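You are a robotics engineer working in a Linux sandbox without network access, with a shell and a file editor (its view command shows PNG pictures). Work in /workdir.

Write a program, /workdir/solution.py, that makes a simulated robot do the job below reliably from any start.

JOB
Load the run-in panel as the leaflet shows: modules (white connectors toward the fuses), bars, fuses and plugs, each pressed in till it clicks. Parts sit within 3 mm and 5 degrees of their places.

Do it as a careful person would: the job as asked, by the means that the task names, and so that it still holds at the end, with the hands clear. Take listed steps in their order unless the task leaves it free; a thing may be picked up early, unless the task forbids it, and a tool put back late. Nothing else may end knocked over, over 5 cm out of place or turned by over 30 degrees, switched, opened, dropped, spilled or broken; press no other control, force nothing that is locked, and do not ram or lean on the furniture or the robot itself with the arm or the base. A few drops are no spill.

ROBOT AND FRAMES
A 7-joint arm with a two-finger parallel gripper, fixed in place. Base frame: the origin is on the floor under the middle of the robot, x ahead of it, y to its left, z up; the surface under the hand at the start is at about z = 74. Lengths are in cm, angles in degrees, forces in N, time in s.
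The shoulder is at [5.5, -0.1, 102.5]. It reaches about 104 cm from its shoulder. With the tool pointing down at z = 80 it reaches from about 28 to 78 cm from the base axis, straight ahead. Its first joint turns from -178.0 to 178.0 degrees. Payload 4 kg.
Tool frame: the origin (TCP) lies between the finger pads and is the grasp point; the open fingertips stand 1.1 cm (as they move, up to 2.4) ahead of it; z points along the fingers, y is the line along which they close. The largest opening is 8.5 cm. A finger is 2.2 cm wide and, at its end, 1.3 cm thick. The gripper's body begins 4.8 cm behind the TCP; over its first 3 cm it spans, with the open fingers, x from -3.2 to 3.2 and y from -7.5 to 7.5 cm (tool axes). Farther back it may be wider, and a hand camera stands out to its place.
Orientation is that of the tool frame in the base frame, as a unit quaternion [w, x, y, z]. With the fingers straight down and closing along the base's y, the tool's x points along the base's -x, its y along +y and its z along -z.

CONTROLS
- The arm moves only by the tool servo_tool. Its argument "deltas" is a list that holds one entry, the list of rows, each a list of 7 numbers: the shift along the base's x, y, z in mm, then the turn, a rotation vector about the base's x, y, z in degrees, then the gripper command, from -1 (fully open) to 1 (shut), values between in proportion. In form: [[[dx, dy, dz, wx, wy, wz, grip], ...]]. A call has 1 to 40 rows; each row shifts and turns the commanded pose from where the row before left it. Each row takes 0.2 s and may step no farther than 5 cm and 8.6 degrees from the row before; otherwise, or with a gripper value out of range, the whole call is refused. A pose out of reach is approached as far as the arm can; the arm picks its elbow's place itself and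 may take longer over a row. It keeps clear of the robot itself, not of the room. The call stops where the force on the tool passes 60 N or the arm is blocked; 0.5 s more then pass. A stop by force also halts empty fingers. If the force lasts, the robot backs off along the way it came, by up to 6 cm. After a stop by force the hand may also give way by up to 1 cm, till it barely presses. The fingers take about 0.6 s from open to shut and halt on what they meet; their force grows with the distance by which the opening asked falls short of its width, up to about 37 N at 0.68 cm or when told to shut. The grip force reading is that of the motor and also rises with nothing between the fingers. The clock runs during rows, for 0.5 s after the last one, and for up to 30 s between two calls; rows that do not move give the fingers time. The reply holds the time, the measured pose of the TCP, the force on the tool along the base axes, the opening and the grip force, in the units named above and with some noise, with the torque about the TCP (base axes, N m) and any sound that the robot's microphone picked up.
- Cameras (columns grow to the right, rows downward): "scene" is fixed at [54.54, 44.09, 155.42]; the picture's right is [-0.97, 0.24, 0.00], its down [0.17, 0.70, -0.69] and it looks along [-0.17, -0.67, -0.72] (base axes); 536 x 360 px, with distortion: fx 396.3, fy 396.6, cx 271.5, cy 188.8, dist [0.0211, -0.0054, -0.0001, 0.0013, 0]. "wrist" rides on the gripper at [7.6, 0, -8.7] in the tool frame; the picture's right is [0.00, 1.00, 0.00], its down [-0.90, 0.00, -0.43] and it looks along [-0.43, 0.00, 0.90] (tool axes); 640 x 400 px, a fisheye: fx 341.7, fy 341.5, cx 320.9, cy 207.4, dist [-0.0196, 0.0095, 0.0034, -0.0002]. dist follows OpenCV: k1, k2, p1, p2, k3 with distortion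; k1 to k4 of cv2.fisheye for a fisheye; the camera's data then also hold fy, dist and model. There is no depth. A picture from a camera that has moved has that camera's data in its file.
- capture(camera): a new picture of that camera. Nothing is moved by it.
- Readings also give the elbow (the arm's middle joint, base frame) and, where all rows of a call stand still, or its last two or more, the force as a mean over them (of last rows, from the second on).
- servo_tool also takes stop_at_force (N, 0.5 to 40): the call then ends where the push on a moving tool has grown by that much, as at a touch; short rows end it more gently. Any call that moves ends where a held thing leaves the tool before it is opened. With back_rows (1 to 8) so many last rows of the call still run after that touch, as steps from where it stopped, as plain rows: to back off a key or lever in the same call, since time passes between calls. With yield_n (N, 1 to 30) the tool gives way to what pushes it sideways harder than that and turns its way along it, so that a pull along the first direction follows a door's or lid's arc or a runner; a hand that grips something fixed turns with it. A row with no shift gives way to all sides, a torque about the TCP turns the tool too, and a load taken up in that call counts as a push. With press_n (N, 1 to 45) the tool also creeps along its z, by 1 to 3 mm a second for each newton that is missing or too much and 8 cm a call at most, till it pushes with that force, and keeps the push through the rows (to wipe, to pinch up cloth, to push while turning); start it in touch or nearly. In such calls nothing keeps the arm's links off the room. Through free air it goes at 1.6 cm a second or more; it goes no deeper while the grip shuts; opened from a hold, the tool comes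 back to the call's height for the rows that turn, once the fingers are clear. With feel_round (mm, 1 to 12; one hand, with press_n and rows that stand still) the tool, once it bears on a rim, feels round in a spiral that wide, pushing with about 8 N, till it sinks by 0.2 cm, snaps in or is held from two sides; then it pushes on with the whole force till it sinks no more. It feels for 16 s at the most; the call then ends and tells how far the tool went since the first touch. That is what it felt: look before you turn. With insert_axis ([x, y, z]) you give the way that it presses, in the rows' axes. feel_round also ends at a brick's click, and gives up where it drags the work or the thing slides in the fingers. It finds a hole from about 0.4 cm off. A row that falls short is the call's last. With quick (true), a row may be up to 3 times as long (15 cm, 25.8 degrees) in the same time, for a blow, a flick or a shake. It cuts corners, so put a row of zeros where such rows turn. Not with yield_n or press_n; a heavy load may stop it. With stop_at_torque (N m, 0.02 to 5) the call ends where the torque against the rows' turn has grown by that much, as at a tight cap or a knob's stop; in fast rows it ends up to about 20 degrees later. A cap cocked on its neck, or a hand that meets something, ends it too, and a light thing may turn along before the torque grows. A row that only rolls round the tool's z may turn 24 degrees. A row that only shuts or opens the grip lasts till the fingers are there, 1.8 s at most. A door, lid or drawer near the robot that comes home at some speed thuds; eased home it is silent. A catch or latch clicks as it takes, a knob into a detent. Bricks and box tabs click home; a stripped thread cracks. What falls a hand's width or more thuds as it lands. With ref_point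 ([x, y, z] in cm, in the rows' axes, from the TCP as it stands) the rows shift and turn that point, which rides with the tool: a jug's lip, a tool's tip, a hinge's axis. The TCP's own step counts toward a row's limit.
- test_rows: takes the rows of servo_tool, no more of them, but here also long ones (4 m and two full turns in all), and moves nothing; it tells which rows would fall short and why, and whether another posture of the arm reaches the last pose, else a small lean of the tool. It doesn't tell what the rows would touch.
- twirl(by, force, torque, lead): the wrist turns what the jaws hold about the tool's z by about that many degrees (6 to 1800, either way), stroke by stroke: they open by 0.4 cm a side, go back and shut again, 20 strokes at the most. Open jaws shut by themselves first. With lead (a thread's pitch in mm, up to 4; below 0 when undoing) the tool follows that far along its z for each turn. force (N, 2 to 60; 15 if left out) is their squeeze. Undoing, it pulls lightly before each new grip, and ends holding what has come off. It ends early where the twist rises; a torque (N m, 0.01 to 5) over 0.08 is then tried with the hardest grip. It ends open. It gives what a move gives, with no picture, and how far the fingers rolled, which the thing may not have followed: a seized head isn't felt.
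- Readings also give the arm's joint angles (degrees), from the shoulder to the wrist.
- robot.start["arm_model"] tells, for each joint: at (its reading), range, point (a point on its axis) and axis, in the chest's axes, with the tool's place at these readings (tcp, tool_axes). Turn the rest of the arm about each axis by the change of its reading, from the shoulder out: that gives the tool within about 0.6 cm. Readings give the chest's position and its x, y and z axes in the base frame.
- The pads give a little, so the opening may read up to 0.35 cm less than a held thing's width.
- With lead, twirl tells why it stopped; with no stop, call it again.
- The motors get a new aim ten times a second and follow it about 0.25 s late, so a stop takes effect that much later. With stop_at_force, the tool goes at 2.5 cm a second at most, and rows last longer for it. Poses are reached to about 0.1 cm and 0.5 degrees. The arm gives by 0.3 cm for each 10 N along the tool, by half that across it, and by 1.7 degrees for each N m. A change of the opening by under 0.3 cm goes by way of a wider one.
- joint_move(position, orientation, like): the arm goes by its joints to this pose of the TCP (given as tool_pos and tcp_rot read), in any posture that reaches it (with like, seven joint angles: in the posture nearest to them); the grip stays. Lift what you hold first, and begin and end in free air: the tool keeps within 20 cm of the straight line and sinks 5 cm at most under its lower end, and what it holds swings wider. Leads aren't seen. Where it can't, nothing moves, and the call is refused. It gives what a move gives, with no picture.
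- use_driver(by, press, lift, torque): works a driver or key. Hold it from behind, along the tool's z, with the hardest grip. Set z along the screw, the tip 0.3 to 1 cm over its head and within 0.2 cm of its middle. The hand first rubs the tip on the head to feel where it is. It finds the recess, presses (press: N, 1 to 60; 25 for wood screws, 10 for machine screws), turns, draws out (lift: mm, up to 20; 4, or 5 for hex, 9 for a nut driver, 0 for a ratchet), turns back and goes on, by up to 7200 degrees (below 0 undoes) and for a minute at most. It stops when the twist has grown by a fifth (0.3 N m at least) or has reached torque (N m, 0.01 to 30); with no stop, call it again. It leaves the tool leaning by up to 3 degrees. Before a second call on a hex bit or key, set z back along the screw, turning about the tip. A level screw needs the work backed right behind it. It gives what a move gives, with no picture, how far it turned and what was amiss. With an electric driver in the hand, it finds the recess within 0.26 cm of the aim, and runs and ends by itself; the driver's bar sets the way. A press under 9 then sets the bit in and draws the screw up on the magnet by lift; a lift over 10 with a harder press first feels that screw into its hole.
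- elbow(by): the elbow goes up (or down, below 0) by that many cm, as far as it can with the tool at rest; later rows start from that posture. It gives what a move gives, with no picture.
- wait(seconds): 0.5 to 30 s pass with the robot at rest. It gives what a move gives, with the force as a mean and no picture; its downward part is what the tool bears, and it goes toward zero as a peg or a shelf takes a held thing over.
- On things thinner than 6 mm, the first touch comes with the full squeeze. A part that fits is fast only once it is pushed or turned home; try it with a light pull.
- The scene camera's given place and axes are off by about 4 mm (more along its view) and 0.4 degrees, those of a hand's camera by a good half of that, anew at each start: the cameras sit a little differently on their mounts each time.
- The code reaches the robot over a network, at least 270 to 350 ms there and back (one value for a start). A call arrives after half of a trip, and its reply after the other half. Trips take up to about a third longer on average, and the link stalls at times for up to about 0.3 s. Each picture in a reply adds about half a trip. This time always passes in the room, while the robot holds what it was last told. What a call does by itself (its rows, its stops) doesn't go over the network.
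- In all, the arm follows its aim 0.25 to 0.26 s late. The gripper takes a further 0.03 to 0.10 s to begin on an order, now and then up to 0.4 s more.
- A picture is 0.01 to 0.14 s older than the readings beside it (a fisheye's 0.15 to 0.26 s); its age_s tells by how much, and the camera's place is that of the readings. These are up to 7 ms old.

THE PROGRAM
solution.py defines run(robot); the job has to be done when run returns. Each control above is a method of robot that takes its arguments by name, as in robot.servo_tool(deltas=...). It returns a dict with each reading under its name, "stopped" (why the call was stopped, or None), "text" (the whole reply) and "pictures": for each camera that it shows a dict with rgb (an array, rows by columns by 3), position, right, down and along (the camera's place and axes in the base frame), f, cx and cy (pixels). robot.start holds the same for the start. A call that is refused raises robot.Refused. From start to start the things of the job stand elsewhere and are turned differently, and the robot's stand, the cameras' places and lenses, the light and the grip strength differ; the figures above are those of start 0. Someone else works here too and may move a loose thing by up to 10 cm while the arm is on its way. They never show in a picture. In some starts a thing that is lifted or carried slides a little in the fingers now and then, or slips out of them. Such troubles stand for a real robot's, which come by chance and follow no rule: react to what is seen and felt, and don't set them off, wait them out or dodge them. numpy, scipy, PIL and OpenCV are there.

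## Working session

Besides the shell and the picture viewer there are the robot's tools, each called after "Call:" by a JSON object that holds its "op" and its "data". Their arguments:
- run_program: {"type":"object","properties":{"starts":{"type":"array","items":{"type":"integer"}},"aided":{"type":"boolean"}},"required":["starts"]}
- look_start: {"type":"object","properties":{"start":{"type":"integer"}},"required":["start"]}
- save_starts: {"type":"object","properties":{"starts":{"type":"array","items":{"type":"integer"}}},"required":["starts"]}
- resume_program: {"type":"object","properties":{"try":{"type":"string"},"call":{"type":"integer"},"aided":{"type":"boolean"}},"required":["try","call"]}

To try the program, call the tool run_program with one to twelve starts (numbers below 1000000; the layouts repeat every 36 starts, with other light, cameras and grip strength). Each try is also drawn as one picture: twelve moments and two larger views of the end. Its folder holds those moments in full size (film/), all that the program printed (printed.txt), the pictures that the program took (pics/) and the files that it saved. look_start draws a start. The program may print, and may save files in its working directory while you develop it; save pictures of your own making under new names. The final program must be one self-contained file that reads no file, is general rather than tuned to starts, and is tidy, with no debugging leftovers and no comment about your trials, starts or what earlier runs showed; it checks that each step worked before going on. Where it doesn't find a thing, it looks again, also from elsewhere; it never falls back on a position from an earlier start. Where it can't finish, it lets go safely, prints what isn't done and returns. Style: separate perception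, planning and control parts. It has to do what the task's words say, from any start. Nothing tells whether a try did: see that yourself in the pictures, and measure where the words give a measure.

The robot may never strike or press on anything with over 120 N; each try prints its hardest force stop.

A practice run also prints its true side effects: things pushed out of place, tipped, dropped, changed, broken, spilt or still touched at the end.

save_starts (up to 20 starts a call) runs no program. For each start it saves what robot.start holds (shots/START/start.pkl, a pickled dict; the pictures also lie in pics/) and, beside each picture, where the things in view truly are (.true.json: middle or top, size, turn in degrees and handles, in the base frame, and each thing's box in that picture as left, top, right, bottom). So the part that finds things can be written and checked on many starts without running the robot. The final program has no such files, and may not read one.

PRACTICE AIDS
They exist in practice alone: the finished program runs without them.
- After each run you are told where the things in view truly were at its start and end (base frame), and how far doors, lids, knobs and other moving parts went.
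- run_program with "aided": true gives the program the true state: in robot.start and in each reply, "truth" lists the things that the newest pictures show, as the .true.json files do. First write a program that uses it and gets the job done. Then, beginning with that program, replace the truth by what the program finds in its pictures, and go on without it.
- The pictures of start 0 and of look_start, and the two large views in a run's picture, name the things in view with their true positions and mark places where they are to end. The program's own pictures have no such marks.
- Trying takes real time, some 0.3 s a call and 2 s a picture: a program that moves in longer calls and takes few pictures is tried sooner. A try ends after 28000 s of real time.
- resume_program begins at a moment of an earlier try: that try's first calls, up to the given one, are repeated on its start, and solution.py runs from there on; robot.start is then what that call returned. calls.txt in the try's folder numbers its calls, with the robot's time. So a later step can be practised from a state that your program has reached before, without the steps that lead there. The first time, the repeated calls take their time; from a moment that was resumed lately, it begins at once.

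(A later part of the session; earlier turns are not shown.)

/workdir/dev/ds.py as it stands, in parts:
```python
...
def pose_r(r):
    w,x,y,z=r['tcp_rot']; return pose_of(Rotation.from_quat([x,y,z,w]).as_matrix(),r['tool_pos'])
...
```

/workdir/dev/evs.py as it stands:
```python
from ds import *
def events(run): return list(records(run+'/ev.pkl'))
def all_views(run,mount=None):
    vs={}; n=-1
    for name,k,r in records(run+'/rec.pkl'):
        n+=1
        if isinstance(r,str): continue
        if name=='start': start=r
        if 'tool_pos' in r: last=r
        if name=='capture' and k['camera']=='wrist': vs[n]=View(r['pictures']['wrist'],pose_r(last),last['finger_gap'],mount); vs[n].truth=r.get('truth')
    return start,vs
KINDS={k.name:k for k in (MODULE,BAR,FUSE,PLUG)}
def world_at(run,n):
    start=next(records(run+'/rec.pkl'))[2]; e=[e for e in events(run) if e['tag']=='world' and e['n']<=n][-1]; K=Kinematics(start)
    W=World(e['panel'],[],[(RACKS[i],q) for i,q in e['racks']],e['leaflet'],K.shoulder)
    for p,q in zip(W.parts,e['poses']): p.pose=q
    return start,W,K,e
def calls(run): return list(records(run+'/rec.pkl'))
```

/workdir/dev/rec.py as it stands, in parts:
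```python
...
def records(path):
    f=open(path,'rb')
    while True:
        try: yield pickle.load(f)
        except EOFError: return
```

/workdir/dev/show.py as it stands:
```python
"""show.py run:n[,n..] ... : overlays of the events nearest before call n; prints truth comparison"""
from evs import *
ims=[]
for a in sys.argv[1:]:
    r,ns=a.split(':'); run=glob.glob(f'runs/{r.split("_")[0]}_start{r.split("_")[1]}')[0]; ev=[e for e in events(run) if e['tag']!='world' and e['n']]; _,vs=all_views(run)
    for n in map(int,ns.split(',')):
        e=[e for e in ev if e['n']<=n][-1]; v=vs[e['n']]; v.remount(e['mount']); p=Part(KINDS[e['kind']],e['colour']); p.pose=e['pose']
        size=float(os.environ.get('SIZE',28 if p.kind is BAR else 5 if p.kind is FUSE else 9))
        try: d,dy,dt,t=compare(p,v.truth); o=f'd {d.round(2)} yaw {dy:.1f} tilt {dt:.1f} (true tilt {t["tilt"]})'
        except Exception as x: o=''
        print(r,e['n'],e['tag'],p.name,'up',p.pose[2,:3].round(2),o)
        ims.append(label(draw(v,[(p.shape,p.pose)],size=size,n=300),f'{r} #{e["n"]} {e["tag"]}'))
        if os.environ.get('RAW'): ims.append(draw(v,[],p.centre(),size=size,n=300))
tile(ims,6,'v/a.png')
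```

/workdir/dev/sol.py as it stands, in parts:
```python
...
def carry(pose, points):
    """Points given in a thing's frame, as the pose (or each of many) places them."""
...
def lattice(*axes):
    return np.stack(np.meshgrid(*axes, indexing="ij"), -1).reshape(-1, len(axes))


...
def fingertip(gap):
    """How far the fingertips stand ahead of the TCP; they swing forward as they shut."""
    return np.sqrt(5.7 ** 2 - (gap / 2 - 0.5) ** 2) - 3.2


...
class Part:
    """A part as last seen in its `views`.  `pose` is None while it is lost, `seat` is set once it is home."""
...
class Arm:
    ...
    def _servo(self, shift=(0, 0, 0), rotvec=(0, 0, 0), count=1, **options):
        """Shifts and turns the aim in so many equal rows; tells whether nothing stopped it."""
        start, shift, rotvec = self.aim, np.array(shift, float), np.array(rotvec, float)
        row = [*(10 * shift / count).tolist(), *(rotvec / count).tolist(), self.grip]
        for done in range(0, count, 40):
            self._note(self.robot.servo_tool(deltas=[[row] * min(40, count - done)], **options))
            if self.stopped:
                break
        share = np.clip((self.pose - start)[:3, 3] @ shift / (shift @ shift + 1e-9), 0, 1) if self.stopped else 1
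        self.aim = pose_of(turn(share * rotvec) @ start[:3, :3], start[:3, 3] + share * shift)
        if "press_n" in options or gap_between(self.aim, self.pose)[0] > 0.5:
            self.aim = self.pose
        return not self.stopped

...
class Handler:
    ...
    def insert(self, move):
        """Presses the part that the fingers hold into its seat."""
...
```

View /workdir/v/a.png

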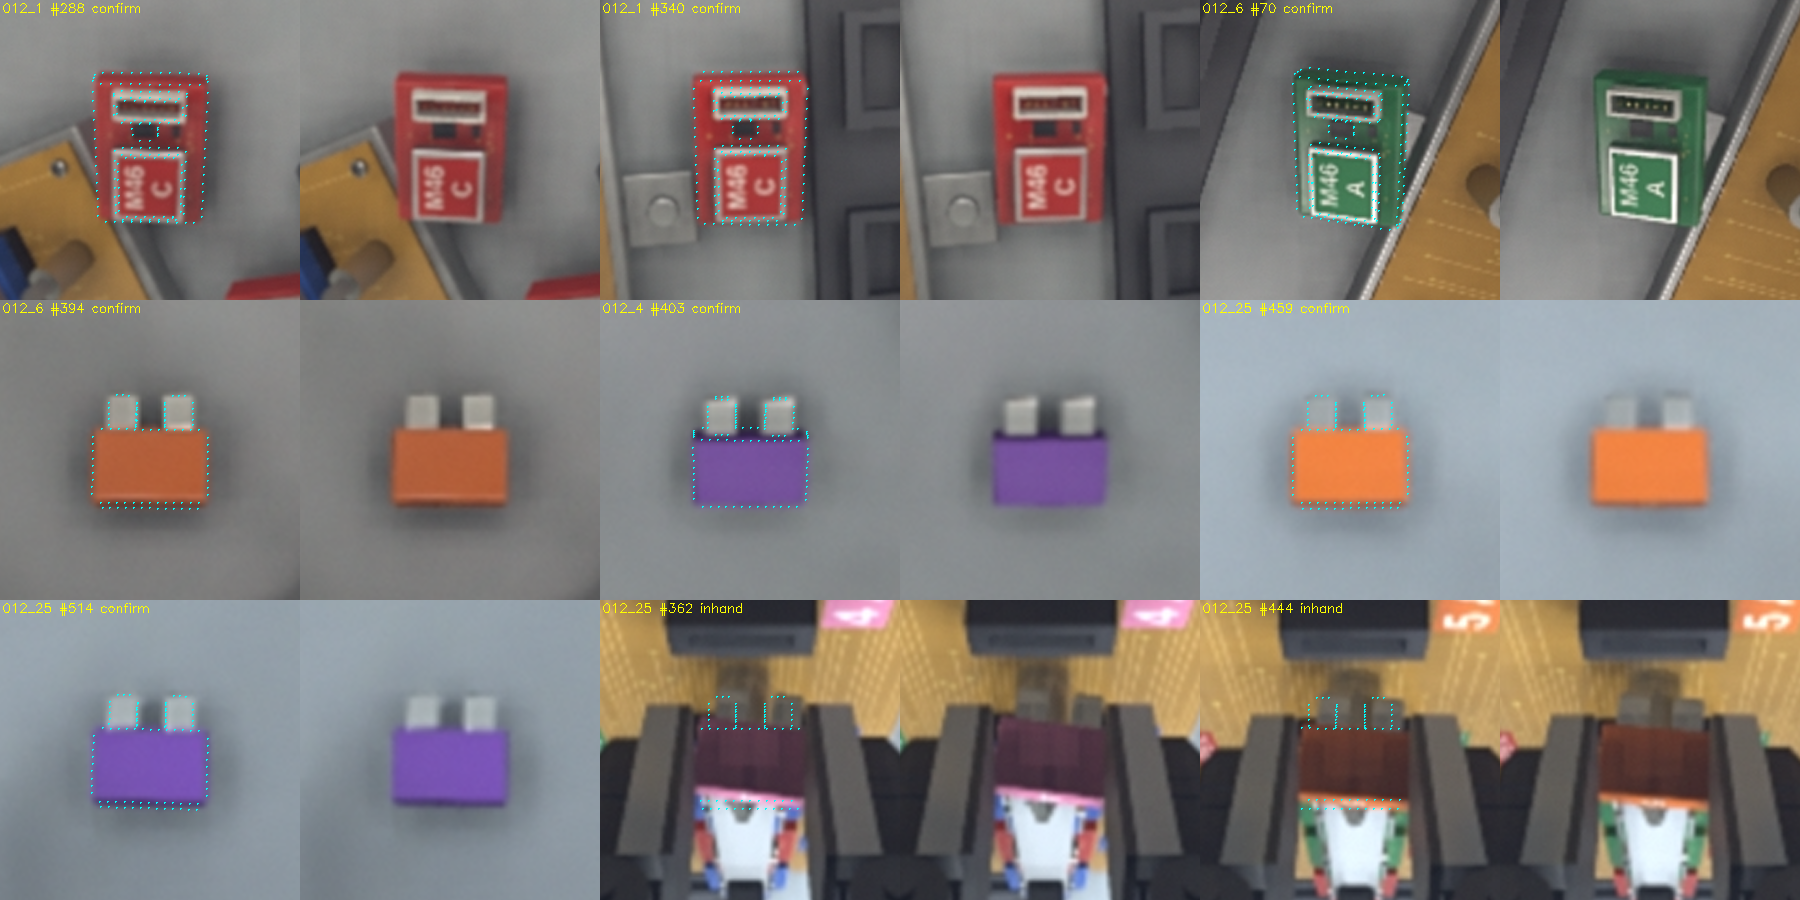

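```bash
cd /workdir && cat > dev/t23.py <<'E'
from evs import *
import re
for run in sorted(glob.glob('runs/'+sys.argv[1]+'_start*')):
    C=calls(run); ev=events(run); P=[e for e in ev if e['tag']=='world'][0]['panel']; L=open(run+'/log.txt').read().split('\n')
    for e in ev:
        if e['tag']=='confirm' and e['kind']==sys.argv[2]:
            seq=[]
            for n in range(e['n']+1,min(e['n']+12,len(C))):
                name,k,r=C[n]
                if name!='servo_tool': break
                seq.append((n,k,r))
                if k['deltas'][0][0][6]==1: break
            if not seq or seq[-1][1]['deltas'][0][0][6]!=1: continue
            (n,_,a),(_,_,b)=seq[-2:]; T=pose_r(a); g=a['finger_gap']; stop=any(s[2]['stopped'] for s in seq)
            low=carry(T,lattice((-1.1,1.1),(-g/2,g/2),[fingertip(g)]))[:,2].min()
            p=Part(KINDS[e['kind']],e['colour']); body=carry(e['pose'],lattice(*p.shape.boxes[0].T))
            i=[j for j,l in enumerate(L) if l.startswith(f'#{e["n"]} ')][0]; plan=[l for l in L[i:i+4] if 'PLAN' in l][0].split('cost')[1]
            nxt=[l for l in L[i:] if 'INHAND' in l or 'PRINT' in l][0]
            if len(sys.argv)>3 and float(plan.split()[0])<float(sys.argv[3]) and 'INHAND' in nxt: continue
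            print(run[9:],n,f'bench {P[2,3]-1.4:.2f} low {low-74:.2f} top {body[:,2].max()-74:.2f} stop {int(stop)} F {a["contact_force"][2]:.1f}>{b["contact_force"][2]:.1f} gap {b["finger_gap"]}',plan[:-5],'|',re.sub(r'INHAND \w+ \w+|PRINT|  +','',nxt)[:50])
E
OMP_NUM_THREADS=1 python3 dev/t23.py 012 fuse | grep -v "start7 \(7\|8\|9\)[0-9][0-9]"; OMP_NUM_THREADS=1 python3 dev/t23.py 012 module 1.5
```

```text
start17 293 bench 73.98 low -0.06 top 0.62 stop 0 F 0.6>2.1 gap 1.89  3.6 w 1.9 spare 0.65 lean [48, 45] |  share 0.47 d [0.0.02 0.] rot [-0.-0.90. ]
start17 320 bench 73.98 low 0.37 top 1.01 stop 1 F 0.7>0.2 gap 1.87  2.6 w 1.9 spare 0.65 lean [52, 38] |  share 0.39 d [-0.010.020.] rot [-0.-0.7 -0. ]
start17 346 bench 73.98 low -0.01 top 0.48 stop 0 F 0.2>0.0 gap 1.86  3.5 w 1.9 spare 0.65 lean [52, 38] |  share 0.35 d [ 0.19 -0.080.01] rot [ 0.-0.6 -0. ]
start25 320 bench 74.04 low 0.15 top 0.53 stop 0 F -0.6>-0.2 gap 1.96  3.7 w 1.9 spare 0.65 lean [0, 0] |  pink fuse: it slipped out of the fingers; trying 
start25 336 bench 74.04 low 0.11 top 0.53 stop 0 F 0.2>-0.2 gap 1.91  3.7 w 1.9 spare 0.65 lean [0, 0] |  share 0.60 d [-0.150.02 -0.] rot [ 0.0.3 -0. ]
start25 355 bench 74.04 low 0.03 top 0.54 stop 0 F -0.3>-1.2 gap 1.92  3.1 w 1.9 spare 0.65 lean [52, 38] |  share 0.17 d [0.12 0.03 0.01] rot [-0.0.10. ]
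start25 386 bench 74.04 low -0.01 top 0.54 stop 0 F -0.4>0.4 gap 1.86  3.1 w 1.9 spare 0.65 lean [52, 38] |  share 0.46 d [ 0.13 -0.020.01] rot [ 0.-0.5 -0. ]
start25 418 bench 74.04 low 0.29 top 0.54 stop 0 F -0.7>-0.6 gap 1.92  3.7 w 1.9 spare 0.65 lean [0, 0] |  share 0.51 d [-0.130.060.] rot [-0. -1.0.]
start25 437 bench 74.04 low -0.01 top 0.54 stop 0 F 0.0>1.1 gap 1.88  3.1 w 1.9 spare 0.65 lean [53, 38] |  share 0.25 d [ 0.12 -0.0.01] rot [-0.-0.50. ]
start25 463 bench 74.04 low 0.08 top 0.53 stop 1 F 0.3>0.3 gap 0.0  3.1 w 1.9 spare 0.65 lean [53, 38] |  orange fuse: the fingers didn't close on it as th
start25 477 bench 74.04 low 0.15 top 0.54 stop 0 F 0.1>-0.8 gap 1.91  3.7 w 1.9 spare 0.65 lean [0, 0] |  share 0.37 d [-0.04 -0.04 -0.] rot [-0.0.3 -0. ]
start25 495 bench 74.04 low -0.02 top 0.54 stop 0 F 0.1>1.1 gap 1.92  3.1 w 1.9 spare 0.65 lean [53, 38] |  share 0.38 d [-0.020.030.] rot [-0.-0.60. ]
start25 518 bench 74.04 low -0.00 top 0.53 stop 0 F -0.4>-0.5 gap 0.01  3.4 w 1.9 spare 0.65 lean [53, 38] |  purple fuse: the fingers didn't close on it as th
start25 534 bench 74.04 low 0.21 top 0.54 stop 0 F -0.3>-0.5 gap 1.88  3.6 w 1.9 spare 0.65 lean [0, 0] |  share 0.44 d [-0.090.02 -0.] rot [0.0.8 0. ]
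start25 552 bench 74.04 low -0.02 top 0.54 stop 0 F 0.4>0.3 gap 1.92  3.0 w 1.9 spare 0.65 lean [52, 38] |  share 0.39 d [ 0.17 -0.010.01] rot [ 0.-0.4 -0. ]
start26 347 bench 73.96 low -0.03 top 0.45 stop 0 F 0.1>1.4 gap 1.92  3.5 w 1.9 spare 0.65 lean [52, 38] |  share 0.45 d [ 0.16 -0.060.01] rot [ 0.-1.2 -0. ]
start26 374 bench 73.96 low 0.10 top 0.45 stop 0 F -0.1>-0.3 gap 1.93  3.7 w 1.9 spare 0.65 lean [0, 0] |  share 0.61 d [ 0.12 -0.020.02] rot [0.1.1 0. ]
start26 393 bench 73.96 low -0.04 top 0.46 stop 0 F -0.1>1.1 gap 1.91  3.0 w 1.9 spare 0.65 lean [52, 38] |  share 0.50 d [ 0.12 -0.020.01] rot [-0.-0.40. ]
start26 419 bench 73.96 low 0.08 top 0.46 stop 0 F 0.8>-0.2 gap 1.92  5.0 w 1.9 spare 0.65 lean [8, 8] |  share 0.55 d [-0.08 -0.0.] rot [-0.0.60. ]
start26 438 bench 73.96 low -0.02 top 0.46 stop 0 F 0.0>0.4 gap 1.93  3.0 w 1.9 spare 0.65 lean [53, 38] |  share 0.57 d [-0.03 -0.01 -0.] rot [-0.-0.30. ]
start4 330 bench 74.00 low 0.33 top 1.03 stop 0 F -0.1>-0.6 gap 1.89  4.7 w 1.9 spare 0.65 lean [6, 23] |  share 0.43 d [0.12 0.02 0.01] rot [-0.-1.1 -0. ]
start4 350 bench 74.00 low -0.03 top 0.50 stop 0 F 0.9>1.6 gap 1.91  2.7 w 1.9 spare 0.65 lean [52, 37] |  share 0.42 d [ 0.14 -0.0.] rot [ 0.-0.5 -0. ]
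start4 376 bench 74.00 low -0.05 top 0.49 stop 0 F 0.7>1.4 gap 1.9  3.5 w 1.9 spare 0.65 lean [45, 45] |  share 0.34 d [ 0.02 -0.030.] rot [ 0.-0.2 -0. ]
start4 407 bench 74.00 low 0.09 top 0.50 stop 0 F 0.5>-0.6 gap 0.03  3.3 w 1.9 spare 0.65 lean [0, 0] |  purple fuse: the fingers didn't close on it as th
start4 424 bench 74.00 low 0.00 top 0.50 stop 0 F -0.1>0.7 gap 1.92  3.9 w 1.9 spare 0.65 lean [7, 8] |  share 0.43 d [-0.090.04 -0.] rot [-0.1.30. ]
start4 444 bench 74.00 low -0.02 top 0.50 stop 0 F 0.1>1.1 gap 1.91  2.7 w 1.9 spare 0.65 lean [52, 37] |  share 0.50 d [0.14 0.03 0.01] rot [-0.-0.40. ]
start6 353 bench 74.02 low 0.11 top 0.52 stop 0 F -0.1>0.4 gap 1.92  3.6 w 1.9 spare 0.65 lean [0, 0] |  share 0.65 d [-0.120.09 -0.] rot [-0.-0.7 -0. ]
start6 371 bench 74.02 low 0.07 top 0.52 stop 0 F -0.7>0.9 gap 1.89  3.0 w 1.9 spare 0.65 lean [52, 38] |  share 0.51 d [0.05 0.02 0.] rot [ 0.-0.6 -0. ]
start6 398 bench 74.02 low 0.06 top 0.52 stop 0 F 0.0>-0.2 gap 0.03  3.7 w 1.9 spare 0.65 lean [52, 38] |  orange fuse: the fingers didn't close on it as th
start6 415 bench 74.02 low 0.19 top 0.52 stop 0 F -0.5>-0.3 gap 1.89  3.7 w 1.9 spare 0.65 lean [0, 0] |  share 0.36 d [-0.11 -0.02 -0.01] rot [ 0.0.2 -0. 
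start6 432 bench 74.02 low -0.02 top 0.52 stop 0 F -0.5>0.6 gap 1.9  3.0 w 1.9 spare 0.65 lean [53, 38] |  share 0.42 d [-0.060.01 -0.] rot [-0.-0.1 -0. ]
start6 457 bench 74.02 low 0.09 top 0.52 stop 0 F -0.6>0.3 gap 1.93  4.0 w 1.9 spare 0.28 lean [0, 0] |  share 0.43 d [-0.04 -0.040.] rot [ 0.2. -0.]
start6 475 bench 74.02 low -0.03 top 0.52 stop 0 F 0.3>0.0 gap 1.87  3.0 w 1.9 spare 0.65 lean [52, 38] |  share 0.54 d [0.10.03 0.01] rot [-0.-0.2 -0. ]
start7 633 bench 74.01 low 0.04 top 0.51 stop 0 F 0.0>-1.0 gap 1.92  2.7 w 1.9 spare 0.65 lean [53, 37] |  share 0.42 d [-0.04 -0.03 -0.] rot [ 0.-0.2 -0. ]
start7 658 bench 74.01 low -0.03 top 0.50 stop 0 F 0.5>2.1 gap 1.9  2.7 w 1.9 spare 0.65 lean [52, 37] |  share 0.45 d [ 0.09 -0.030.] rot [ 0.-0.3 -0. ]
start7 690 bench 74.01 low 0.51 top 1.51 stop 0 F -0.4>-1.1 gap 1.88  5.0 w 1.9 spare 0.28 lean [18, 23] |  share 0.57 d [0.02 0.01 0.01] rot [-0.-1.10. ]
start1 82 bench 73.98 low 0.50 top 1.54 stop 0 F -0.1>0.1 gap 4.59  2.4 w 4.6 spare 0.65 lean [17, 15] |  share 0.32 d [-0.020.010.02] rot [ 0.1.7 -0. ]
start1 292 bench 73.98 low 0.72 top 2.51 stop 0 F 0.5>2.5 gap 2.1  3.2 w 3.2 spare 0.28 lean [27, 0] |  red module: the fingers didn't close on it as the
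start1 344 bench 73.98 low 0.83 top 1.75 stop 0 F -0.6>4.3 gap 2.67  2.1 w 3.2 spare 0.65 lean [17, 8] |  red module: the fingers didn't close on it as the
start1 363 bench 73.98 low 0.84 top 1.54 stop 0 F -0.4>1.5 gap 3.21  3.0 w 3.2 spare 0.28 lean [14, 22] |  share 0.46 d [0.07 0.04 0.01] rot [-0.3.0.]
start17 79 bench 73.98 low 0.63 top 2.39 stop 0 F -0.5>-0.8 gap 3.18  2.0 w 3.2 spare 0.28 lean [23, 15] |  share 0.41 d [-0.040.010.04] rot [-0.-1.8 -0. ]
start17 139 bench 73.98 low 0.70 top 1.54 stop 0 F -0.1>0.4 gap 3.22  1.5 w 3.2 spare 0.65 lean [1, 8] |  share 0.46 d [-0.010.070.01] rot [ 0.2. -0.]
start26 238 bench 73.96 low 0.80 top 1.52 stop 0 F -0.2>0.0 gap 3.2  2.1 w 3.2 spare 0.65 lean [22, 30] |  share 0.58 d [ 0.07 -0.020.03] rot [-0.3. -0.]
start27 202 bench 73.86 low 0.44 top 1.42 stop 0 F 0.9>-0.2 gap 3.21  1.8 w 3.2 spare 0.65 lean [16, 7] |  share 0.47 d [-0.040.030.01] rot [0.0.7 0. ]
start4 102 bench 74.00 low 0.61 top 1.55 stop 0 F 0.2>0.1 gap 4.62  3.3 w 4.6 spare 0.65 lean [24, 24] |  share 0.62 d [ 0.05 -0.020.03] rot [ 0.1.6 -0. ]
start4 249 bench 74.00 low 1.47 top 1.99 stop 0 F -0.5>-0.1 gap 3.24  2.7 w 3.2 spare 0.65 lean [3, 15] |  share 0.53 d [-0.030.06 -0.02] rot [-0.-0.9 -0. ]
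start6 74 bench 74.02 low 0.70 top 2.49 stop 0 F 0.2>2.5 gap 2.16  2.6 w 3.2 spare 0.28 lean [25, 0] |  green module: the fingers didn't close on it as t
start6 106 bench 74.02 low 0.52 top 2.45 stop 0 F -0.6>-0.1 gap 4.59  2.6 w 4.6 spare 0.65 lean [19, 11] |  share 0.42 d [-0.02 -0.05 -0.02] rot [-0.-0.40. ]
start6 248 bench 74.02 low 1.62 top 2.36 stop 0 F 0.6>0.8 gap 4.63  3.5 w 4.6 spare 0.65 lean [6, 31] |  share 0.63 d [-0.050.030.07] rot [-0.2.0.]
start7 86 bench 74.01 low 0.25 top 1.57 stop 0 F 0.3>-0.5 gap 3.18  5.1 w 3.2 spare 0.65 lean [59, 23]  |  share 0.29 d [-0.030.06 -0.] rot [-0.0.70. ]
start7 106 bench 74.01 low 1.89 top 5.69 stop 0 F -0.3>-0.9 gap 3.21  2.7 w 3.2 spare 0.65 lean [36, 52] |  share 0.50 d [-0.030.060.01] rot [ 0.-0.1 -0. ]
start7 240 bench 74.01 low 1.19 top 1.57 stop 1 F 0.9>2.8 gap 3.19  2.8 w 3.2 spare 0.65 lean [14, 22] |  share 0.62 d [-0.030.060.03] rot [ 0.1.1 -0. ]
start7 333 bench 74.01 low 0.83 top 2.32 stop 1 F 0.3>4.3 gap 2.7  3.0 w 3.2 spare 0.28 lean [32, 23] |  blue module: the fingers didn't close on it as th
start7 350 bench 74.01 low 0.75 top 2.40 stop 1 F -0.5>2.5 gap 3.21  2.1 w 3.2 spare 0.28 lean [28, 15] |  share 0.50 d [0.02 0.03 0.01] rot [ 0.0.7 -0. ]
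start7 442 bench 74.01 low 1.33 top 1.73 stop 0 F 0.0>0.1 gap 2.62  2.5 w 3.2 spare 0.65 lean [6, 15] |  red module: the fingers didn't close on it as the
start7 458 bench 74.01 low 1.24 top 1.72 stop 0 F -0.5>0.3 gap 2.69  3.7 w 3.2 spare 0.28 lean [3, 7] |  red module: the fingers didn't close on it as the
start7 472 bench 74.01 low 0.67 top 1.66 stop 0 F 0.1>1.6 gap 4.6  2.6 w 4.6 spare 0.65 lean [14, 11] |  share 0.53 d [0.03 0.01 0.03] rot [-0.0.40. ]
start7 537 bench 74.01 low 0.64 top 1.57 stop 0 F -0.3>-0.7 gap 4.6  2.9 w 4.6 spare 0.65 lean [24, 24] |  share 0.69 d [-0.020.010.02] rot [-0.1.50. ]
```

```bash
cd /workdir && for a in 4:408 6:399 25:464 25:519 1:293 1:345 6:75; do s=${a%:*}; n=${a#*:}; f=runs/012_start$s/log.txt; l=$(grep -n "^#$n " $f | cut -d: -f1); echo "== $a"; sed -n "$((l-9)),$((l+22))p" $f | grep "PLAN\|SEARCH\|CONFIRM\|heard" | cut -c1-150 | head -5| tail -4; done; python3 - <<'E'
import sys; sys.path.insert(0,'dev')
from rec import records
C=list(records('runs/012_start4/rec.pkl'))
for n in (407,408): print(C[n][1], C[n][2]['text'][:330].replace('\n',' | '))
E
```

```text
== 4:408
  PLAN purple fuse at [21.7 14.7 -1.1] -> ASIDE [ 35.7 -14.4  -1.1] cost 3.3 w 1.9 spare 0.65 lean [0, 0] 3.5s
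  SEARCH 1s [('purple fuse', [22.7, 20.3, -1.2])]
  PLAN purple fuse at [22.7 20.3 -1.2] -> ASIDE [ 35.7 -14.4  -1.1] cost 3.9 w 1.9 spare 0.65 lean [7, 8] 3.6s
  CONFIRM purple fuse True [ 0.   -0.03  0.18] [ 0.4 -0.   0. ] share 0.65 up [ 1. -0. -0.] 1.0s
== 6:399
  PLAN orange fuse at [39.8 17.1 -1.2] -> seat [14.1  0.   0.8] cost 3.7 w 1.9 spare 0.65 lean [52, 38] 0.3s
  SEARCH 1s [('orange fuse', [41.2, 18.4, -1.2])]
  PLAN orange fuse at [41.2 18.4 -1.2] -> ASIDE [ 39.8 -11.3  -1.2] cost 3.7 w 1.9 spare 0.65 lean [0, 0] 3.6s
  CONFIRM orange fuse True [ 0.   -0.01 -0.01] [ 0.2  0.  -0. ] share 0.61 up [ 1.  0. -0.] 0.9s
== 25:464
  CONFIRM orange fuse True [-0.   -0.02  0.01] [ 0.5  0.  -0. ] share 0.57 up [ 1.  0. -0.] 0.9s
  PLAN orange fuse at [ 6.2 18.4 -1.2] -> seat [14.1  0.   0.8] cost 3.1 w 1.9 spare 0.65 lean [53, 38] 0.2s
  SEARCH 1s [('orange fuse', [6.7, 18.8, -1.1])]
  PLAN orange fuse at [ 6.7 18.8 -1.1] -> ASIDE [ 5.7 18.6 -1.1] cost 3.7 w 1.9 spare 0.65 lean [0, 0] 3.1s
== 25:519
  PLAN purple fuse at [53.1  2.3 -1.2] -> seat [14.1  6.6  0.8] cost 3.4 w 1.9 spare 0.65 lean [53, 38] 0.3s
  SEARCH 1s [('purple fuse', [52.4, -3.6, -1.2])]
  PLAN purple fuse at [52.4 -3.6 -1.2] -> ASIDE [ 44.8 -16.3  -1.1] cost 3.7 w 1.9 spare 0.65 lean [0, 0] 3.5s
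  CONFIRM purple fuse True [-0.    0.01 -0.04] [ 1.5 -0.  -0. ] share 0.67 up [ 1. -0. -0.] 1.1s
== 1:293
  CONFIRM red module True [-0.01 -0.05 -0.03] [-0.6 -1.1 -0.5] share 0.55 up [0.06 0.45 0.89] 0.8s
  PLAN red module at [-15.3  -9.2  -0.1] -> seat [-6.2  0.   0.5] cost 3.2 w 3.2 spare 0.28 lean [27, 0] 0.2s
  SEARCH 2s [('red module', [-15.0, -9.0, -0.7])]
  PLAN red module at [-15.   -9.   -0.7] -> ASIDE [-24.9 -14.5  -1. ] cost 4.0 w 4.6 spare 0.28 lean [5, 24] 3.8s
== 1:345
  PLAN red module at [-17.   -1.8  -0.5] -> seat [ 0.  -6.6  0.5] cost 2.1 w 3.2 spare 0.65 lean [17, 8] 0.2s
  SEARCH 1s [('red module', [-17.2, -1.8, -0.6])]
  PLAN red module at [-17.2  -1.8  -0.6] -> ASIDE [-27.9 -14.5  -1. ] cost 1.8 w 4.6 spare 0.65 lean [8, 8] 2.6s
  CONFIRM red module True [-0.02  0.02  0.  ] [-0.2 -0.  -0.9] share 0.55 up [ 0.14 -0.    0.99] 1.5s
== 6:75
  CONFIRM green module True [ 0.03 -0.07 -0.4 ] [-15.    0.8  -0.7] share 0.49 up [ 0.06 -0.41  0.91] 0.6s
  PLAN green module at [-15.2  -0.3  -0.1] -> seat [-0.   0.   0.5] cost 2.6 w 3.2 spare 0.28 lean [25, 0] 0.2s
  SEARCH 1s ['LOST green module']
{'deltas': [[[2.7342990165379888e-05, 9.056010141783588e-05, -0.7749999942258157, 6.519898440306511e-20, -3.906434929014612e-20, 1.4507498630110012e-16, 0.2535211267605634], [2.7342990165379888e-05, 9.056010141783588e-05, -0.7749999942258157, 6.519898440306511e-20, -3.906434929014612e-20, 1.4507498630110012e-16, 0.2535211267605634], [2.7342990165379888e-05, 9.056010141783588e-05, -0.7749999942258157, 6.519898440306511e-20, -3.906434929014612e-20, 1.4507498630110012e-16, 0.2535211267605634], [2.7342990165379888e-05, 9.056010141783588e-05, -0.7749999942258157, 6.519898440306511e-20, -3.906434929014612e-20, 1.4507498630110012e-16, 0.2535211267605634], [2.7342990165379888e-05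, 9.056010141783588e-05, -0.7749999942258157, 6.519898440306511e-20, -3.906434929014612e-20, 1.4507498630110012e-16, 0.2535211267605634], [2.7342990165379888e-05, 9.056010141783588e-05, -0.7749999942258157, 6.519898440306511e-20, -3.906434929014612e-20, 1.4507498630110012e-16, 0.2535211267605634], [2.7342990165379888e-05, 9.056010141783588e-05, -0.7749999942258157, 6.519898440306511e-20, -3.906434929014612e-20, 1.4507498630110012e-16, 0.2535211267605634], [2.7342990165379888e-05, 9.056010141783588e-05, -0.7749999942258157, 6.519898440306511e-20, -3.906434929014612e-20, 1.4507498630110012e-16, 0.2535211267605634]]], 'stop_at_force': 2.5} t: 915.7 | tool_pos: [37.68, -59.96, 76.49] | tcp_rot: [0.0, 0.144, 0.99, 0.002] | contact_force: [0.4, 0.2, 0.5] | torque: [0.02, -0.03, -0.02] | finger_gap: 3.17 | finger_force: 0.1 | joint angles: [-61.3, 66.6, 3.2, 45.2, -3.3, 68.4, -132.8] | elbow: [24.19, -34.09, 119.06] | joints allow a turn about the tool's z of: [50.0, -330.0] | chest posi
{'deltas': [[[0.0, 0.0, 0.0, 0.0, 0.0, 0.0, 1.0]]]} t: 916.9 | tool_pos: [37.66, -60.02, 76.48] | tcp_rot: [0.0, 0.144, 0.99, 0.002] | contact_force: [-0.6, -0.3, -0.6] | mean force: [-0.15, 0.05, 0.04] | torque: [-0.03, -0.01, -0.02] | finger_gap: 0.03 | finger_force: 20.4 | joint angles: [-61.3, 66.8, 3.3, 44.8, -3.4, 68.6, -132.8] | elbow: [23.83, -33.97, 118.91] | joints allow a turn about the t
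```

```bash
cd /workdir && cat > dev/lg.sh <<'E'
#!/bin/bash
# lg.sh run_start from to
f=/workdir/runs/${1%_*}_start${1#*_}/log.txt
awk -v a="$2" -v b="$3" '/^#/{n=substr($1,2)+0} n>=a&&n<=b' $f | grep -v "capture" | sed 's/stopped in row/STOP/; s/: the force on the tool changed.*//; s/ t=[0-9.]*//; s/.mean force.*//; s/stop_at_force/f/; s/joint \[[-0-9, ]*\]/joint/' | cut -c1-${4:-150}
E
chmod +x dev/lg.sh; dev/lg.sh 012_26 36 78; dev/lg.sh 012_7 33 39; grep -h INSERTED runs/012_start*/log.txt | awk '{print $2,$3}' | sed 's/.* module/module/; s/bar.*/bar/; s/.* fuse/fuse/; s/.* plug/plug/' | sort | uniq -c; grep -c "'stop_at_force': 18" runs/012_start*/log.txt | tr '\n' ' '; grep -c "feel_round" runs/012_start*/log.txt | tr '\n' ' '; grep  "INSERTED.*\(\[\]\|pop\)" runs/012_start*/log.txt
```

```text
#36 joint  p=[37.9, -31.51, 83.44] F=[0.2, -0.2, -0.9] gap=3.21 [-43, 34, 2, 103, -2, 43, -89] 
#37 servo [-0.0, 0.0, -33.0] {'f': 6} p=[37.95, -31.52, 80.04] F=[0.4, -0.6, -1.1] gap=3.21  
  INHAND green module share 0.44 d [0.23 0.03 0.02] rot [ 0.  2. -0.]
#39 servo [1.3, 0.9, -7.7] {'f': 6} p=[38.03, -31.47, 79.33] F=[-0.5, -1.3, 0.5] gap=3.21  
#40 servo [0.0, 0.0, -12.3] {'f': 6} p=[37.99, -31.48, 79.3] F=[-1.3, -0.9, 0.9] gap=3.21  ['STOP 5
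#41 servo [0.0, 0.0, 6.5]  p=[38.05, -31.49, 80.01] F=[0.7, -0.5, -0.9] gap=3.21  
#42 servo [0.0, 0.0, 2.0] {'f': 6} p=[38.03, -31.44, 80.24] F=[-0.3, 0.7, -0.1] gap=3.21  
  INHAND green module share 0.51 d [-0.58 -0.07  0.79] rot [-0.  -5.2 -0. ]
#44 servo [-2.9, -1.9, 0.0] {'f': 6} p=[37.75, -31.68, 80.16] F=[-0.4, 0.3, 0.4] gap=3.21  
#45 servo [0.0, 0.0, -12.6] {'f': 6} p=[37.79, -31.67, 79.29] F=[0.7, 0.3, 0.7] gap=3.21  ['STOP 13
#46 servo [0.0, 0.0, -10.0] {'f': 18} p=[37.87, -31.65, 79.11] F=[-1.4, 1.5, 15.9] gap=3.21  
  INSERTED green module [-0.05  0.11 -0.14] [ 0.1 -0.1  0.1] []
#47 servo [0.0, 0.0, 5.8]  p=[37.86, -31.66, 79.12] F=[0.3, 2.0, 7.3] gap=3.21  
#48 servo [0.0, 0.0, 2.5]  p=[37.84, -31.66, 79.13] F=[1.6, 0.7, 1.6] gap=3.21  
#49 servo [0.0, 0.0, 0.0]  p=[37.8, -31.66, 79.07] F=[0.1, -0.9, 1.1] gap=3.73  [
#50 servo [0.0, 0.0, 15.0]  p=[37.81, -31.6, 80.65] F=[-0.3, 0.2, -0.9] gap=3.73  
#51 servo [0.0, 0.0, 35.0]  p=[37.76, -31.66, 84.08] F=[0.5, 0.1, 0.8] gap=3.73  
#52 servo [0.0, 0.0, 0.0]  p=[37.74, -31.62, 84.05] F=[0.5, 0.3, 0.8] gap=8.47  [
#53 joint  p=[37.13, -32.34, 84.72] F=[-0.6, -0.6, 0.4] gap=8.47 [-45, 33, 1, 102, -1, 45, -58] 
#54 servo [0.0, 0.0, 0.0]  p=[37.12, -32.34, 84.71] F=[0.7, -0.3, 0.6] gap=0.0  [
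#55 servo [0.0, -0.0, -40.0] {'f': 6} p=[37.07, -32.4, 80.74] F=[-0.8, 0.0, -0.2] gap=0.0  
#56 servo [0.0, -0.0, -20.0] {'f': 20} p=[37.03, -32.46, 80.27] F=[0.0, -0.6, 3.3] gap=0.0  ['STOP 15
#57 servo [-0.0, 0.0, 44.6]  p=[37.03, -32.3, 84.71] F=[-0.8, -0.1, 0.4] gap=0.0  
#58 servo [0.0, 0.0, 0.0]  p=[37.02, -32.32, 84.68] F=[-0.4, -0.6, 0.6] gap=8.47  [
  PRINT green module: it didn't click; trying again
#59 servo [0.0, 0.0, 0.0]  p=[37.02, -32.32, 84.68] F=[-0.2, 0.5, 0.1] gap=8.47  [
#60 servo [-0.8, 0.1, 39.5]  p=[37.0, -32.27, 88.61] F=[0.0, -1.1, 0.2] gap=8.47  
#61 servo [0.0, 0.0, 0.0]  p=[37.0, -32.28, 88.56] F=[0.4, 0.6, -0.1] gap=8.47  [
#62 joint  p=[39.77, -24.4, 86.47] F=[0.7, -0.6, 0.1] gap=8.47 [-3, 38, 0, 117, 61, 57, -134] 
#64 joint  p=[33.64, -33.05, 88.81] F=[0.2, 0.1, 0.5] gap=8.47 [-50, 22, -1, 112, 2, 37, -83] 
  SEARCH 1s [('green module', [6.5, 0.1, 1.4])]
  PLAN green module at [6.5 0.1 1.4] -> seat [6.2 0.  0.6] cost 0.3 w 3.2 spare 0.65 lean [8, 0] 1.0s
#66 joint  p=[38.01, -31.54, 83.77] F=[0.1, -0.1, 0.0] gap=8.47 [-38, 34, 2, 102, 10, 45, -103] 
  CONFIRM green module True [-0.01 -0.    0.  ] [ 0.  -0.   0.2] share 0.55 up [0.14 0.   0.99] 1.1s
  PLAN green module at [6.5 0.1 1.4] -> seat [6.2 0.  0.6] cost 0.2 w 3.2 spare 0.65 lean [8, 0] 0.4s
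#68 servo [0.0, 0.0, 0.0]  p=[38.03, -31.54, 83.8] F=[0.9, 0.4, 0.5] gap=4.49  [
#69 servo [0.1, 0.1, -20.0] {'f': 6} p=[38.02, -31.59, 81.79] F=[0.1, 0.1, -1.1] gap=4.49  
#70 servo [0.0, -0.0, -25.0] {'f': 5} p=[38.02, -31.58, 79.37] F=[0.6, -0.3, 0.8] gap=4.49  
#71 servo [0.0, -0.0, -5.0] {'f': 2.5} p=[37.96, -31.61, 78.82] F=[0.3, 0.8, -0.7] gap=4.49  
#72 servo [0.0, 0.0, 0.0]  p=[37.96, -31.6, 78.83] F=[-0.8, -0.4, -0.3] gap=3.21  [
#73 servo [-0.4, -0.8, 50.2]  p=[37.92, -31.61, 83.91] F=[0.4, -1.2, 0.1] gap=3.21  
#74 joint  p=[37.92, -31.58, 83.49] F=[-0.3, 0.1, 0.6] gap=3.21 [-46, 34, -2, 103, 2, 43, -92] 
#75 servo [-0.0, 0.0, -33.0] {'f': 6} p=[37.82, -31.49, 80.12] F=[-1.2, 1.1, -0.5] gap=3.21  
  INHAND green module share 0.49 d [-0.04  0.    0.01] rot [-0. -1.  0.]
#77 servo [0.0, -0.0, -7.9] {'f': 6} p=[37.8, -31.46, 79.44] F=[0.5, 0.4, 0.5] gap=3.21  
#78 servo [0.9, -0.8, -0.5] {'f': 6} p=[37.89, -31.65, 79.43] F=[0.5, 0.0, 0.1] gap=3.21  
#33 joint  p=[55.08, -30.71, 83.65] F=[0.4, -0.4, -1.0] gap=3.26 [-27, 49, 3, 71, 6, 62, -109] 
#34 servo [0.0, -0.0, -33.0] {'f': 6} p=[55.15, -30.8, 80.32] F=[0.6, -0.1, 0.3] gap=3.26  
  INHAND green module share 0.38 d [-0.05 -0.02  0.01] rot [ 0.   1.2 -0. ]
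#36 servo [-0.8, -0.5, -7.8] {'f': 6} p=[54.93, -30.86, 79.68] F=[-0.9, -0.1, 1.2] gap=3.26  
#37 servo [0.5, 0.9, -0.9] {'f': 6} p=[54.99, -30.72, 79.42] F=[-0.9, 0.3, 0.0] gap=3.26  
#38 servo [0.0, 0.0, -10.8] {'f': 6} p=[55.02, -30.66, 78.87] F=[-2.4, 1.4, 1.9] gap=3.26  ['STOP 10
#39 servo [0.0, 0.0, -10.0] {'f': 18} p=[55.03, -30.64, 78.84] F=[-6.0, 5.6, 16.0] gap=3.26  
  INSERTED green module [-0.12 -0.08  0.15] [-0.5 -0.   0.1] []
     22 bar
     17 fuse
     74 module
     10 plug
runs/012_start1/log.txt:1 runs/012_start17/log.txt:0 runs/012_start25/log.txt:1 runs/012_start26/log.txt:1 runs/012_start27/log.txt:0 runs/012_start4/log.txt:1 runs/012_start6/log.txt:2 runs/012_start7/log.txt:3 runs/012_start1/log.txt:1 runs/012_start17/log.txt:5 runs/012_start25/log.txt:4 runs/012_start26/log.txt:5 runs/012_start27/log.txt:3 runs/012_start4/log.txt:5 runs/012_start6/log.txt:5 runs/012_start7/log.txt:1 runs/012_start26/log.txt:  INSERTED green module [-0.05  0.11 -0.14] [ 0.1 -0.1  0.1] []
runs/012_start7/log.txt:  INSERTED green module [-0.12 -0.08  0.15] [-0.5 -0.   0.1] []
```

```bash
cd /workdir && OMP_NUM_THREADS=1 RAW=1 python3 dev/show.py 012_26:38,43,76 012_7:35,54 012_27:511 012_1:416,650; grep -h "feel_round" runs/012_start17/log.txt | cut -c1-250 | head -3;  dev/lg.sh 012_1 419 432; dev/lg.sh 012_27 300 330
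```

```text
012_26 38 inhand green module up [ 0.03 -0.    1.  ] d [-0.1  -0.12  0.34] yaw 0.0 tilt 1.0 (true tilt 1)
012_26 43 inhand green module up [-0.09 -0.    1.  ] d [ 0.3   0.28 -0.44] yaw 0.1 tilt 2.2 (true tilt 3)
012_26 76 inhand green module up [-0.01  0.    1.  ] d [ 0.1   0.1  -0.12] yaw -0.1 tilt -0.2 (true tilt 1)
012_7 35 inhand green module up [ 0.02 -0.    1.  ] d [ 0.03  0.05 -0.07] yaw -0.8 tilt -3.9 (true tilt 5)
012_7 54 sits green module up [0. 0. 1.] d [-0.   -0.09 -0.11] yaw 0.0 tilt 0.0 (true tilt 0)
012_27 511 found bar up [-0.  1. -0.] d [-0.05 -0.06 -0.14] yaw 44.3 tilt 0.1 (true tilt 90)
012_1 415 confirm bar up [-0.  0.  1.] d [ 0.01  0.09 -0.04] yaw 0.0 tilt 0.0 (true tilt 0)
012_1 639 confirm bar up [-0.07  0.    1.  ] d [0.34 0.41 0.63] yaw -0.6 tilt -44.1 (true tilt 48)
#306 servo [0.0, 0.0, 0.0] {'press_n': 15, 'feel_round': 4, 'insert_axis': [0, 0, -1]} t=771.3 p=[37.47, -15.57, 78.29] F=[0.1, 0.5, 0.5] gap=1.89  ['mean force: [-0.98, -0.85, 8.99]', 'the tool went since the first touch: [-0.06, -0.17, -0.74]', 'he
#333 servo [0.0, 0.0, 0.0] {'press_n': 15, 'feel_round': 4, 'insert_axis': [0, 0, -1]} t=842.0 p=[43.96, -15.27, 78.78] F=[0.1, -0.4, -0.4] gap=1.87  ['mean force: [-0.39, -1.4, 7.47]', 'the tool went since the first touch: [-0.09, 0.11, -0.61]', 'he
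#361 servo [0.0, 0.0, 0.0] {'press_n': 15, 'feel_round': 4, 'insert_axis': [0, 0, -1]} t=902.1 p=[50.74, -15.28, 78.64] F=[0.1, -0.1, 0.6] gap=1.93  ['mean force: [-1.84, -1.0, 7.95]', 'the tool went since the first touch: [0.12, -0.01, -0.61]', 'hea
#419 servo [-0.0, -0.0, -5.0] {'f': 2.5} p=[66.54, -44.94, 77.52] F=[-0.7, 0.6, 0.2] gap=2.53  
#420 servo [0.0, 0.0, 0.0]  p=[66.54, -44.94, 77.56] F=[0.0, -1.3, 1.2] gap=1.2  [
#421 servo [0.1, 0.5, 50.4]  p=[66.52, -44.91, 82.49] F=[0.1, 0.0, -0.9] gap=1.2  
  PRINT bar: the hand couldn't get there; trying again
#422 servo [0.0, 0.0, 30.0]  p=[66.63, -44.88, 85.57] F=[-1.0, 0.1, -1.1] gap=1.2  
#423 servo [0.0, 0.0, -98.7] {'f': 3} p=[66.53, -44.91, 77.57] F=[-0.6, 1.2, -0.3] gap=1.2  ['STOP 35
#424 servo [0.0, 0.0, 0.0]  p=[66.52, -44.89, 77.56] F=[0.2, -1.0, -0.6] gap=2.46  [
#425 servo [0.0, 0.0, 15.0]  p=[66.42, -44.83, 78.95] F=[0.1, 0.4, 0.3] gap=2.46  
#426 servo [0.0, 0.0, 35.0]  p=[66.49, -44.88, 82.49] F=[-0.2, 0.5, -0.8] gap=2.46  
#427 servo [0.0, 0.0, 0.0]  p=[66.51, -44.89, 82.52] F=[0.2, -0.3, -0.5] gap=8.44  [
#428 joint  p=[66.49, -44.9, 87.54] F=[-0.1, -0.6, 1.0] gap=8.44 [-40, 63, 1, 34, -10, 71, -140] 
#429 joint  p=[68.16, -36.41, 91.33] F=[0.5, -0.3, 0.2] gap=8.44 [-6, 65, 18, 43, 35, 75, -109] 
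#430 joint  p=[68.19, -36.39, 86.36] F=[-0.6, 0.1, -0.5] gap=8.44 [-6, 68, 18, 45, 35, 71, -113] 
#432 joint  p=[62.86, -45.01, 88.62] F=[0.1, 0.3, -0.6] gap=8.44 [-38, 53, -1, 54, 3, 56, -78] 
#300 servo [0.1, 1.0, 1.1] {'f': 6} p=[45.59, 0.48, 82.39] F=[-0.4, 0.3, -1.0] gap=1.19  
#301 servo [0.0, 0.0, -20.4] {'f': 6} p=[45.59, 0.59, 80.89] F=[3.0, 1.7, -1.7] gap=1.19  ['heard: snap', 'STOP 17
  INSERTED bar [0.11 0.05 0.19] [ 0.2  0.  -0. ] ['snap']
#302 servo [0.0, 0.0, 0.0]  p=[45.53, 0.53, 80.93] F=[-0.2, 1.2, -0.5] gap=1.67  [
#303 servo [0.0, 0.0, 15.0]  p=[45.56, 0.54, 82.42] F=[-0.4, -0.5, 0.5] gap=1.67  
#304 servo [0.0, 0.0, 35.0]  p=[45.59, 0.56, 85.91] F=[0.5, -0.7, 0.0] gap=1.67  
#305 servo [0.0, 0.0, 0.0]  p=[45.57, 0.57, 85.93] F=[-0.2, -0.6, 0.2] gap=8.47  [
  SITS bar True [-0.01  0.03  0.02] [-0.   0.3 -0.1] share 0.66
  PLAN bar at [31.7 22.8  0. ] -> seat [-0.  0.  2.] cost 0.4 w 1.2 spare 0.65 lean [2, 0] 0.7s
#307 joint  p=[62.07, -31.0, 82.71] F=[0.1, -0.2, -1.1] gap=8.47 [-16, 61, 35, 53, -30, 76, -151] 
  CONFIRM bar True [-0.21 -0.09 -0.05] [ 0.2 -0.3 -0.1] share 0.66 up [0.04 0.   1.  ] 0.5s
  PLAN bar at [31.7 23.  -0. ] -> seat [-0.  0.  2.] cost 0.3 w 1.2 spare 0.65 lean [3, 0] 0.5s
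#309 servo [0.0, 0.0, 0.0]  p=[62.11, -30.99, 82.74] F=[0.3, -0.5, 0.0] gap=2.51  [
#310 servo [2.5, 0.5, -20.6] {'f': 6} p=[62.35, -30.91, 80.62] F=[-0.1, -0.1, -0.5] gap=2.51  
#311 servo [-0.0, -0.1, -25.0] {'f': 5} p=[62.32, -30.89, 78.12] F=[-1.2, -0.4, 0.5] gap=2.51  
#312 servo [-0.0, -0.0, -5.0] {'f': 2.5} p=[62.36, -30.9, 77.67] F=[0.5, -0.6, 0.4] gap=2.51  
#313 servo [0.0, 0.0, 0.0]  p=[62.34, -30.91, 77.65] F=[0.0, 0.2, -1.2] gap=1.21  [
#314 servo [-0.2, 1.3, 50.0]  p=[62.37, -30.87, 82.54] F=[0.1, 0.2, -0.9] gap=1.21  
#315 joint  p=[62.31, -30.87, 92.56] F=[0.4, 0.0, -1.0] gap=1.21 [-17, 56, 36, 43, -28, 89, -155] 
#316 joint  p=[39.0, 1.03, 95.64] F=[0.4, 1.2, 0.5] gap=1.21 [-39, 15, -49, 113, 13, 58, -107] 
#317 joint  p=[38.94, 0.95, 85.65] F=[-0.8, 0.2, 0.0] gap=1.21 [-26, 24, -36, 123, 23, 39, -116] 
#318 servo [-0.0, 0.0, -25.5] {'f': 6} p=[39.0, 1.05, 83.15] F=[-0.1, -0.3, 0.3] gap=1.21  
  INHAND bar share 0.58 d [-0.01  0.04 -0.02] rot [ 0.  -0.4  0. ]
#320 servo [0.4, 0.1, -8.2] {'f': 6} p=[38.99, 1.03, 82.37] F=[-0.8, -1.4, -0.7] gap=1.21  
#321 servo [0.0, 0.0, -20.6] {'f': 6} p=[39.04, 0.98, 81.87] F=[0.3, -0.2, -0.8] gap=1.21  ['STOP 8
#322 servo [0.0, 0.0, 10.4]  p=[39.12, 1.09, 82.98] F=[0.2, 0.0, 0.1] gap=1.21  
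#323 servo [0.0, 0.0, 2.0] {'f': 6} p=[39.08, 1.08, 83.17] F=[-1.1, -0.1, -1.1] gap=1.21  
  INHAND bar share 0.61 d [-0.01 -0.01 -0.02] rot [ 0.   0.2 -0. ]
#325 servo [-0.1, -0.2, -8.2] {'f': 6} p=[38.95, 1.01, 82.27] F=[-0.4, 0.6, -0.3] gap=1.21  
#326 servo [0.0, 0.0, -19.8] {'f': 6} p=[39.06, 1.15, 81.62] F=[-0.8, 3.1, 0.9] gap=1.21  ['STOP 12
#327 servo [0.0, 0.0, 0.0] {'press_n': 15, 'feel_round': 4, 'insert_axis': [0, 0, -1]} p=[39.02, 1.27, 80.67] F=[0.3, 0.0, 0.3] gap=1.21  [
  INSERTED bar [-0.26 -0.02  0.03] [-0.1 -0.2 -0.4] ['snap']
#328 servo [0.0, 0.0, 0.0]  p=[39.01, 1.27, 80.67] F=[-0.5, -0.4, 0.1] gap=1.67  [
#329 servo [0.0, 0.0, 15.0]  p=[39.01, 1.32, 82.16] F=[0.0, -1.0, -0.2] gap=1.67  
#330 servo [0.0, 0.0, 35.0]  p=[38.86, 1.45, 85.78] F=[0.4, -0.2, -0.4] gap=1.67  
```

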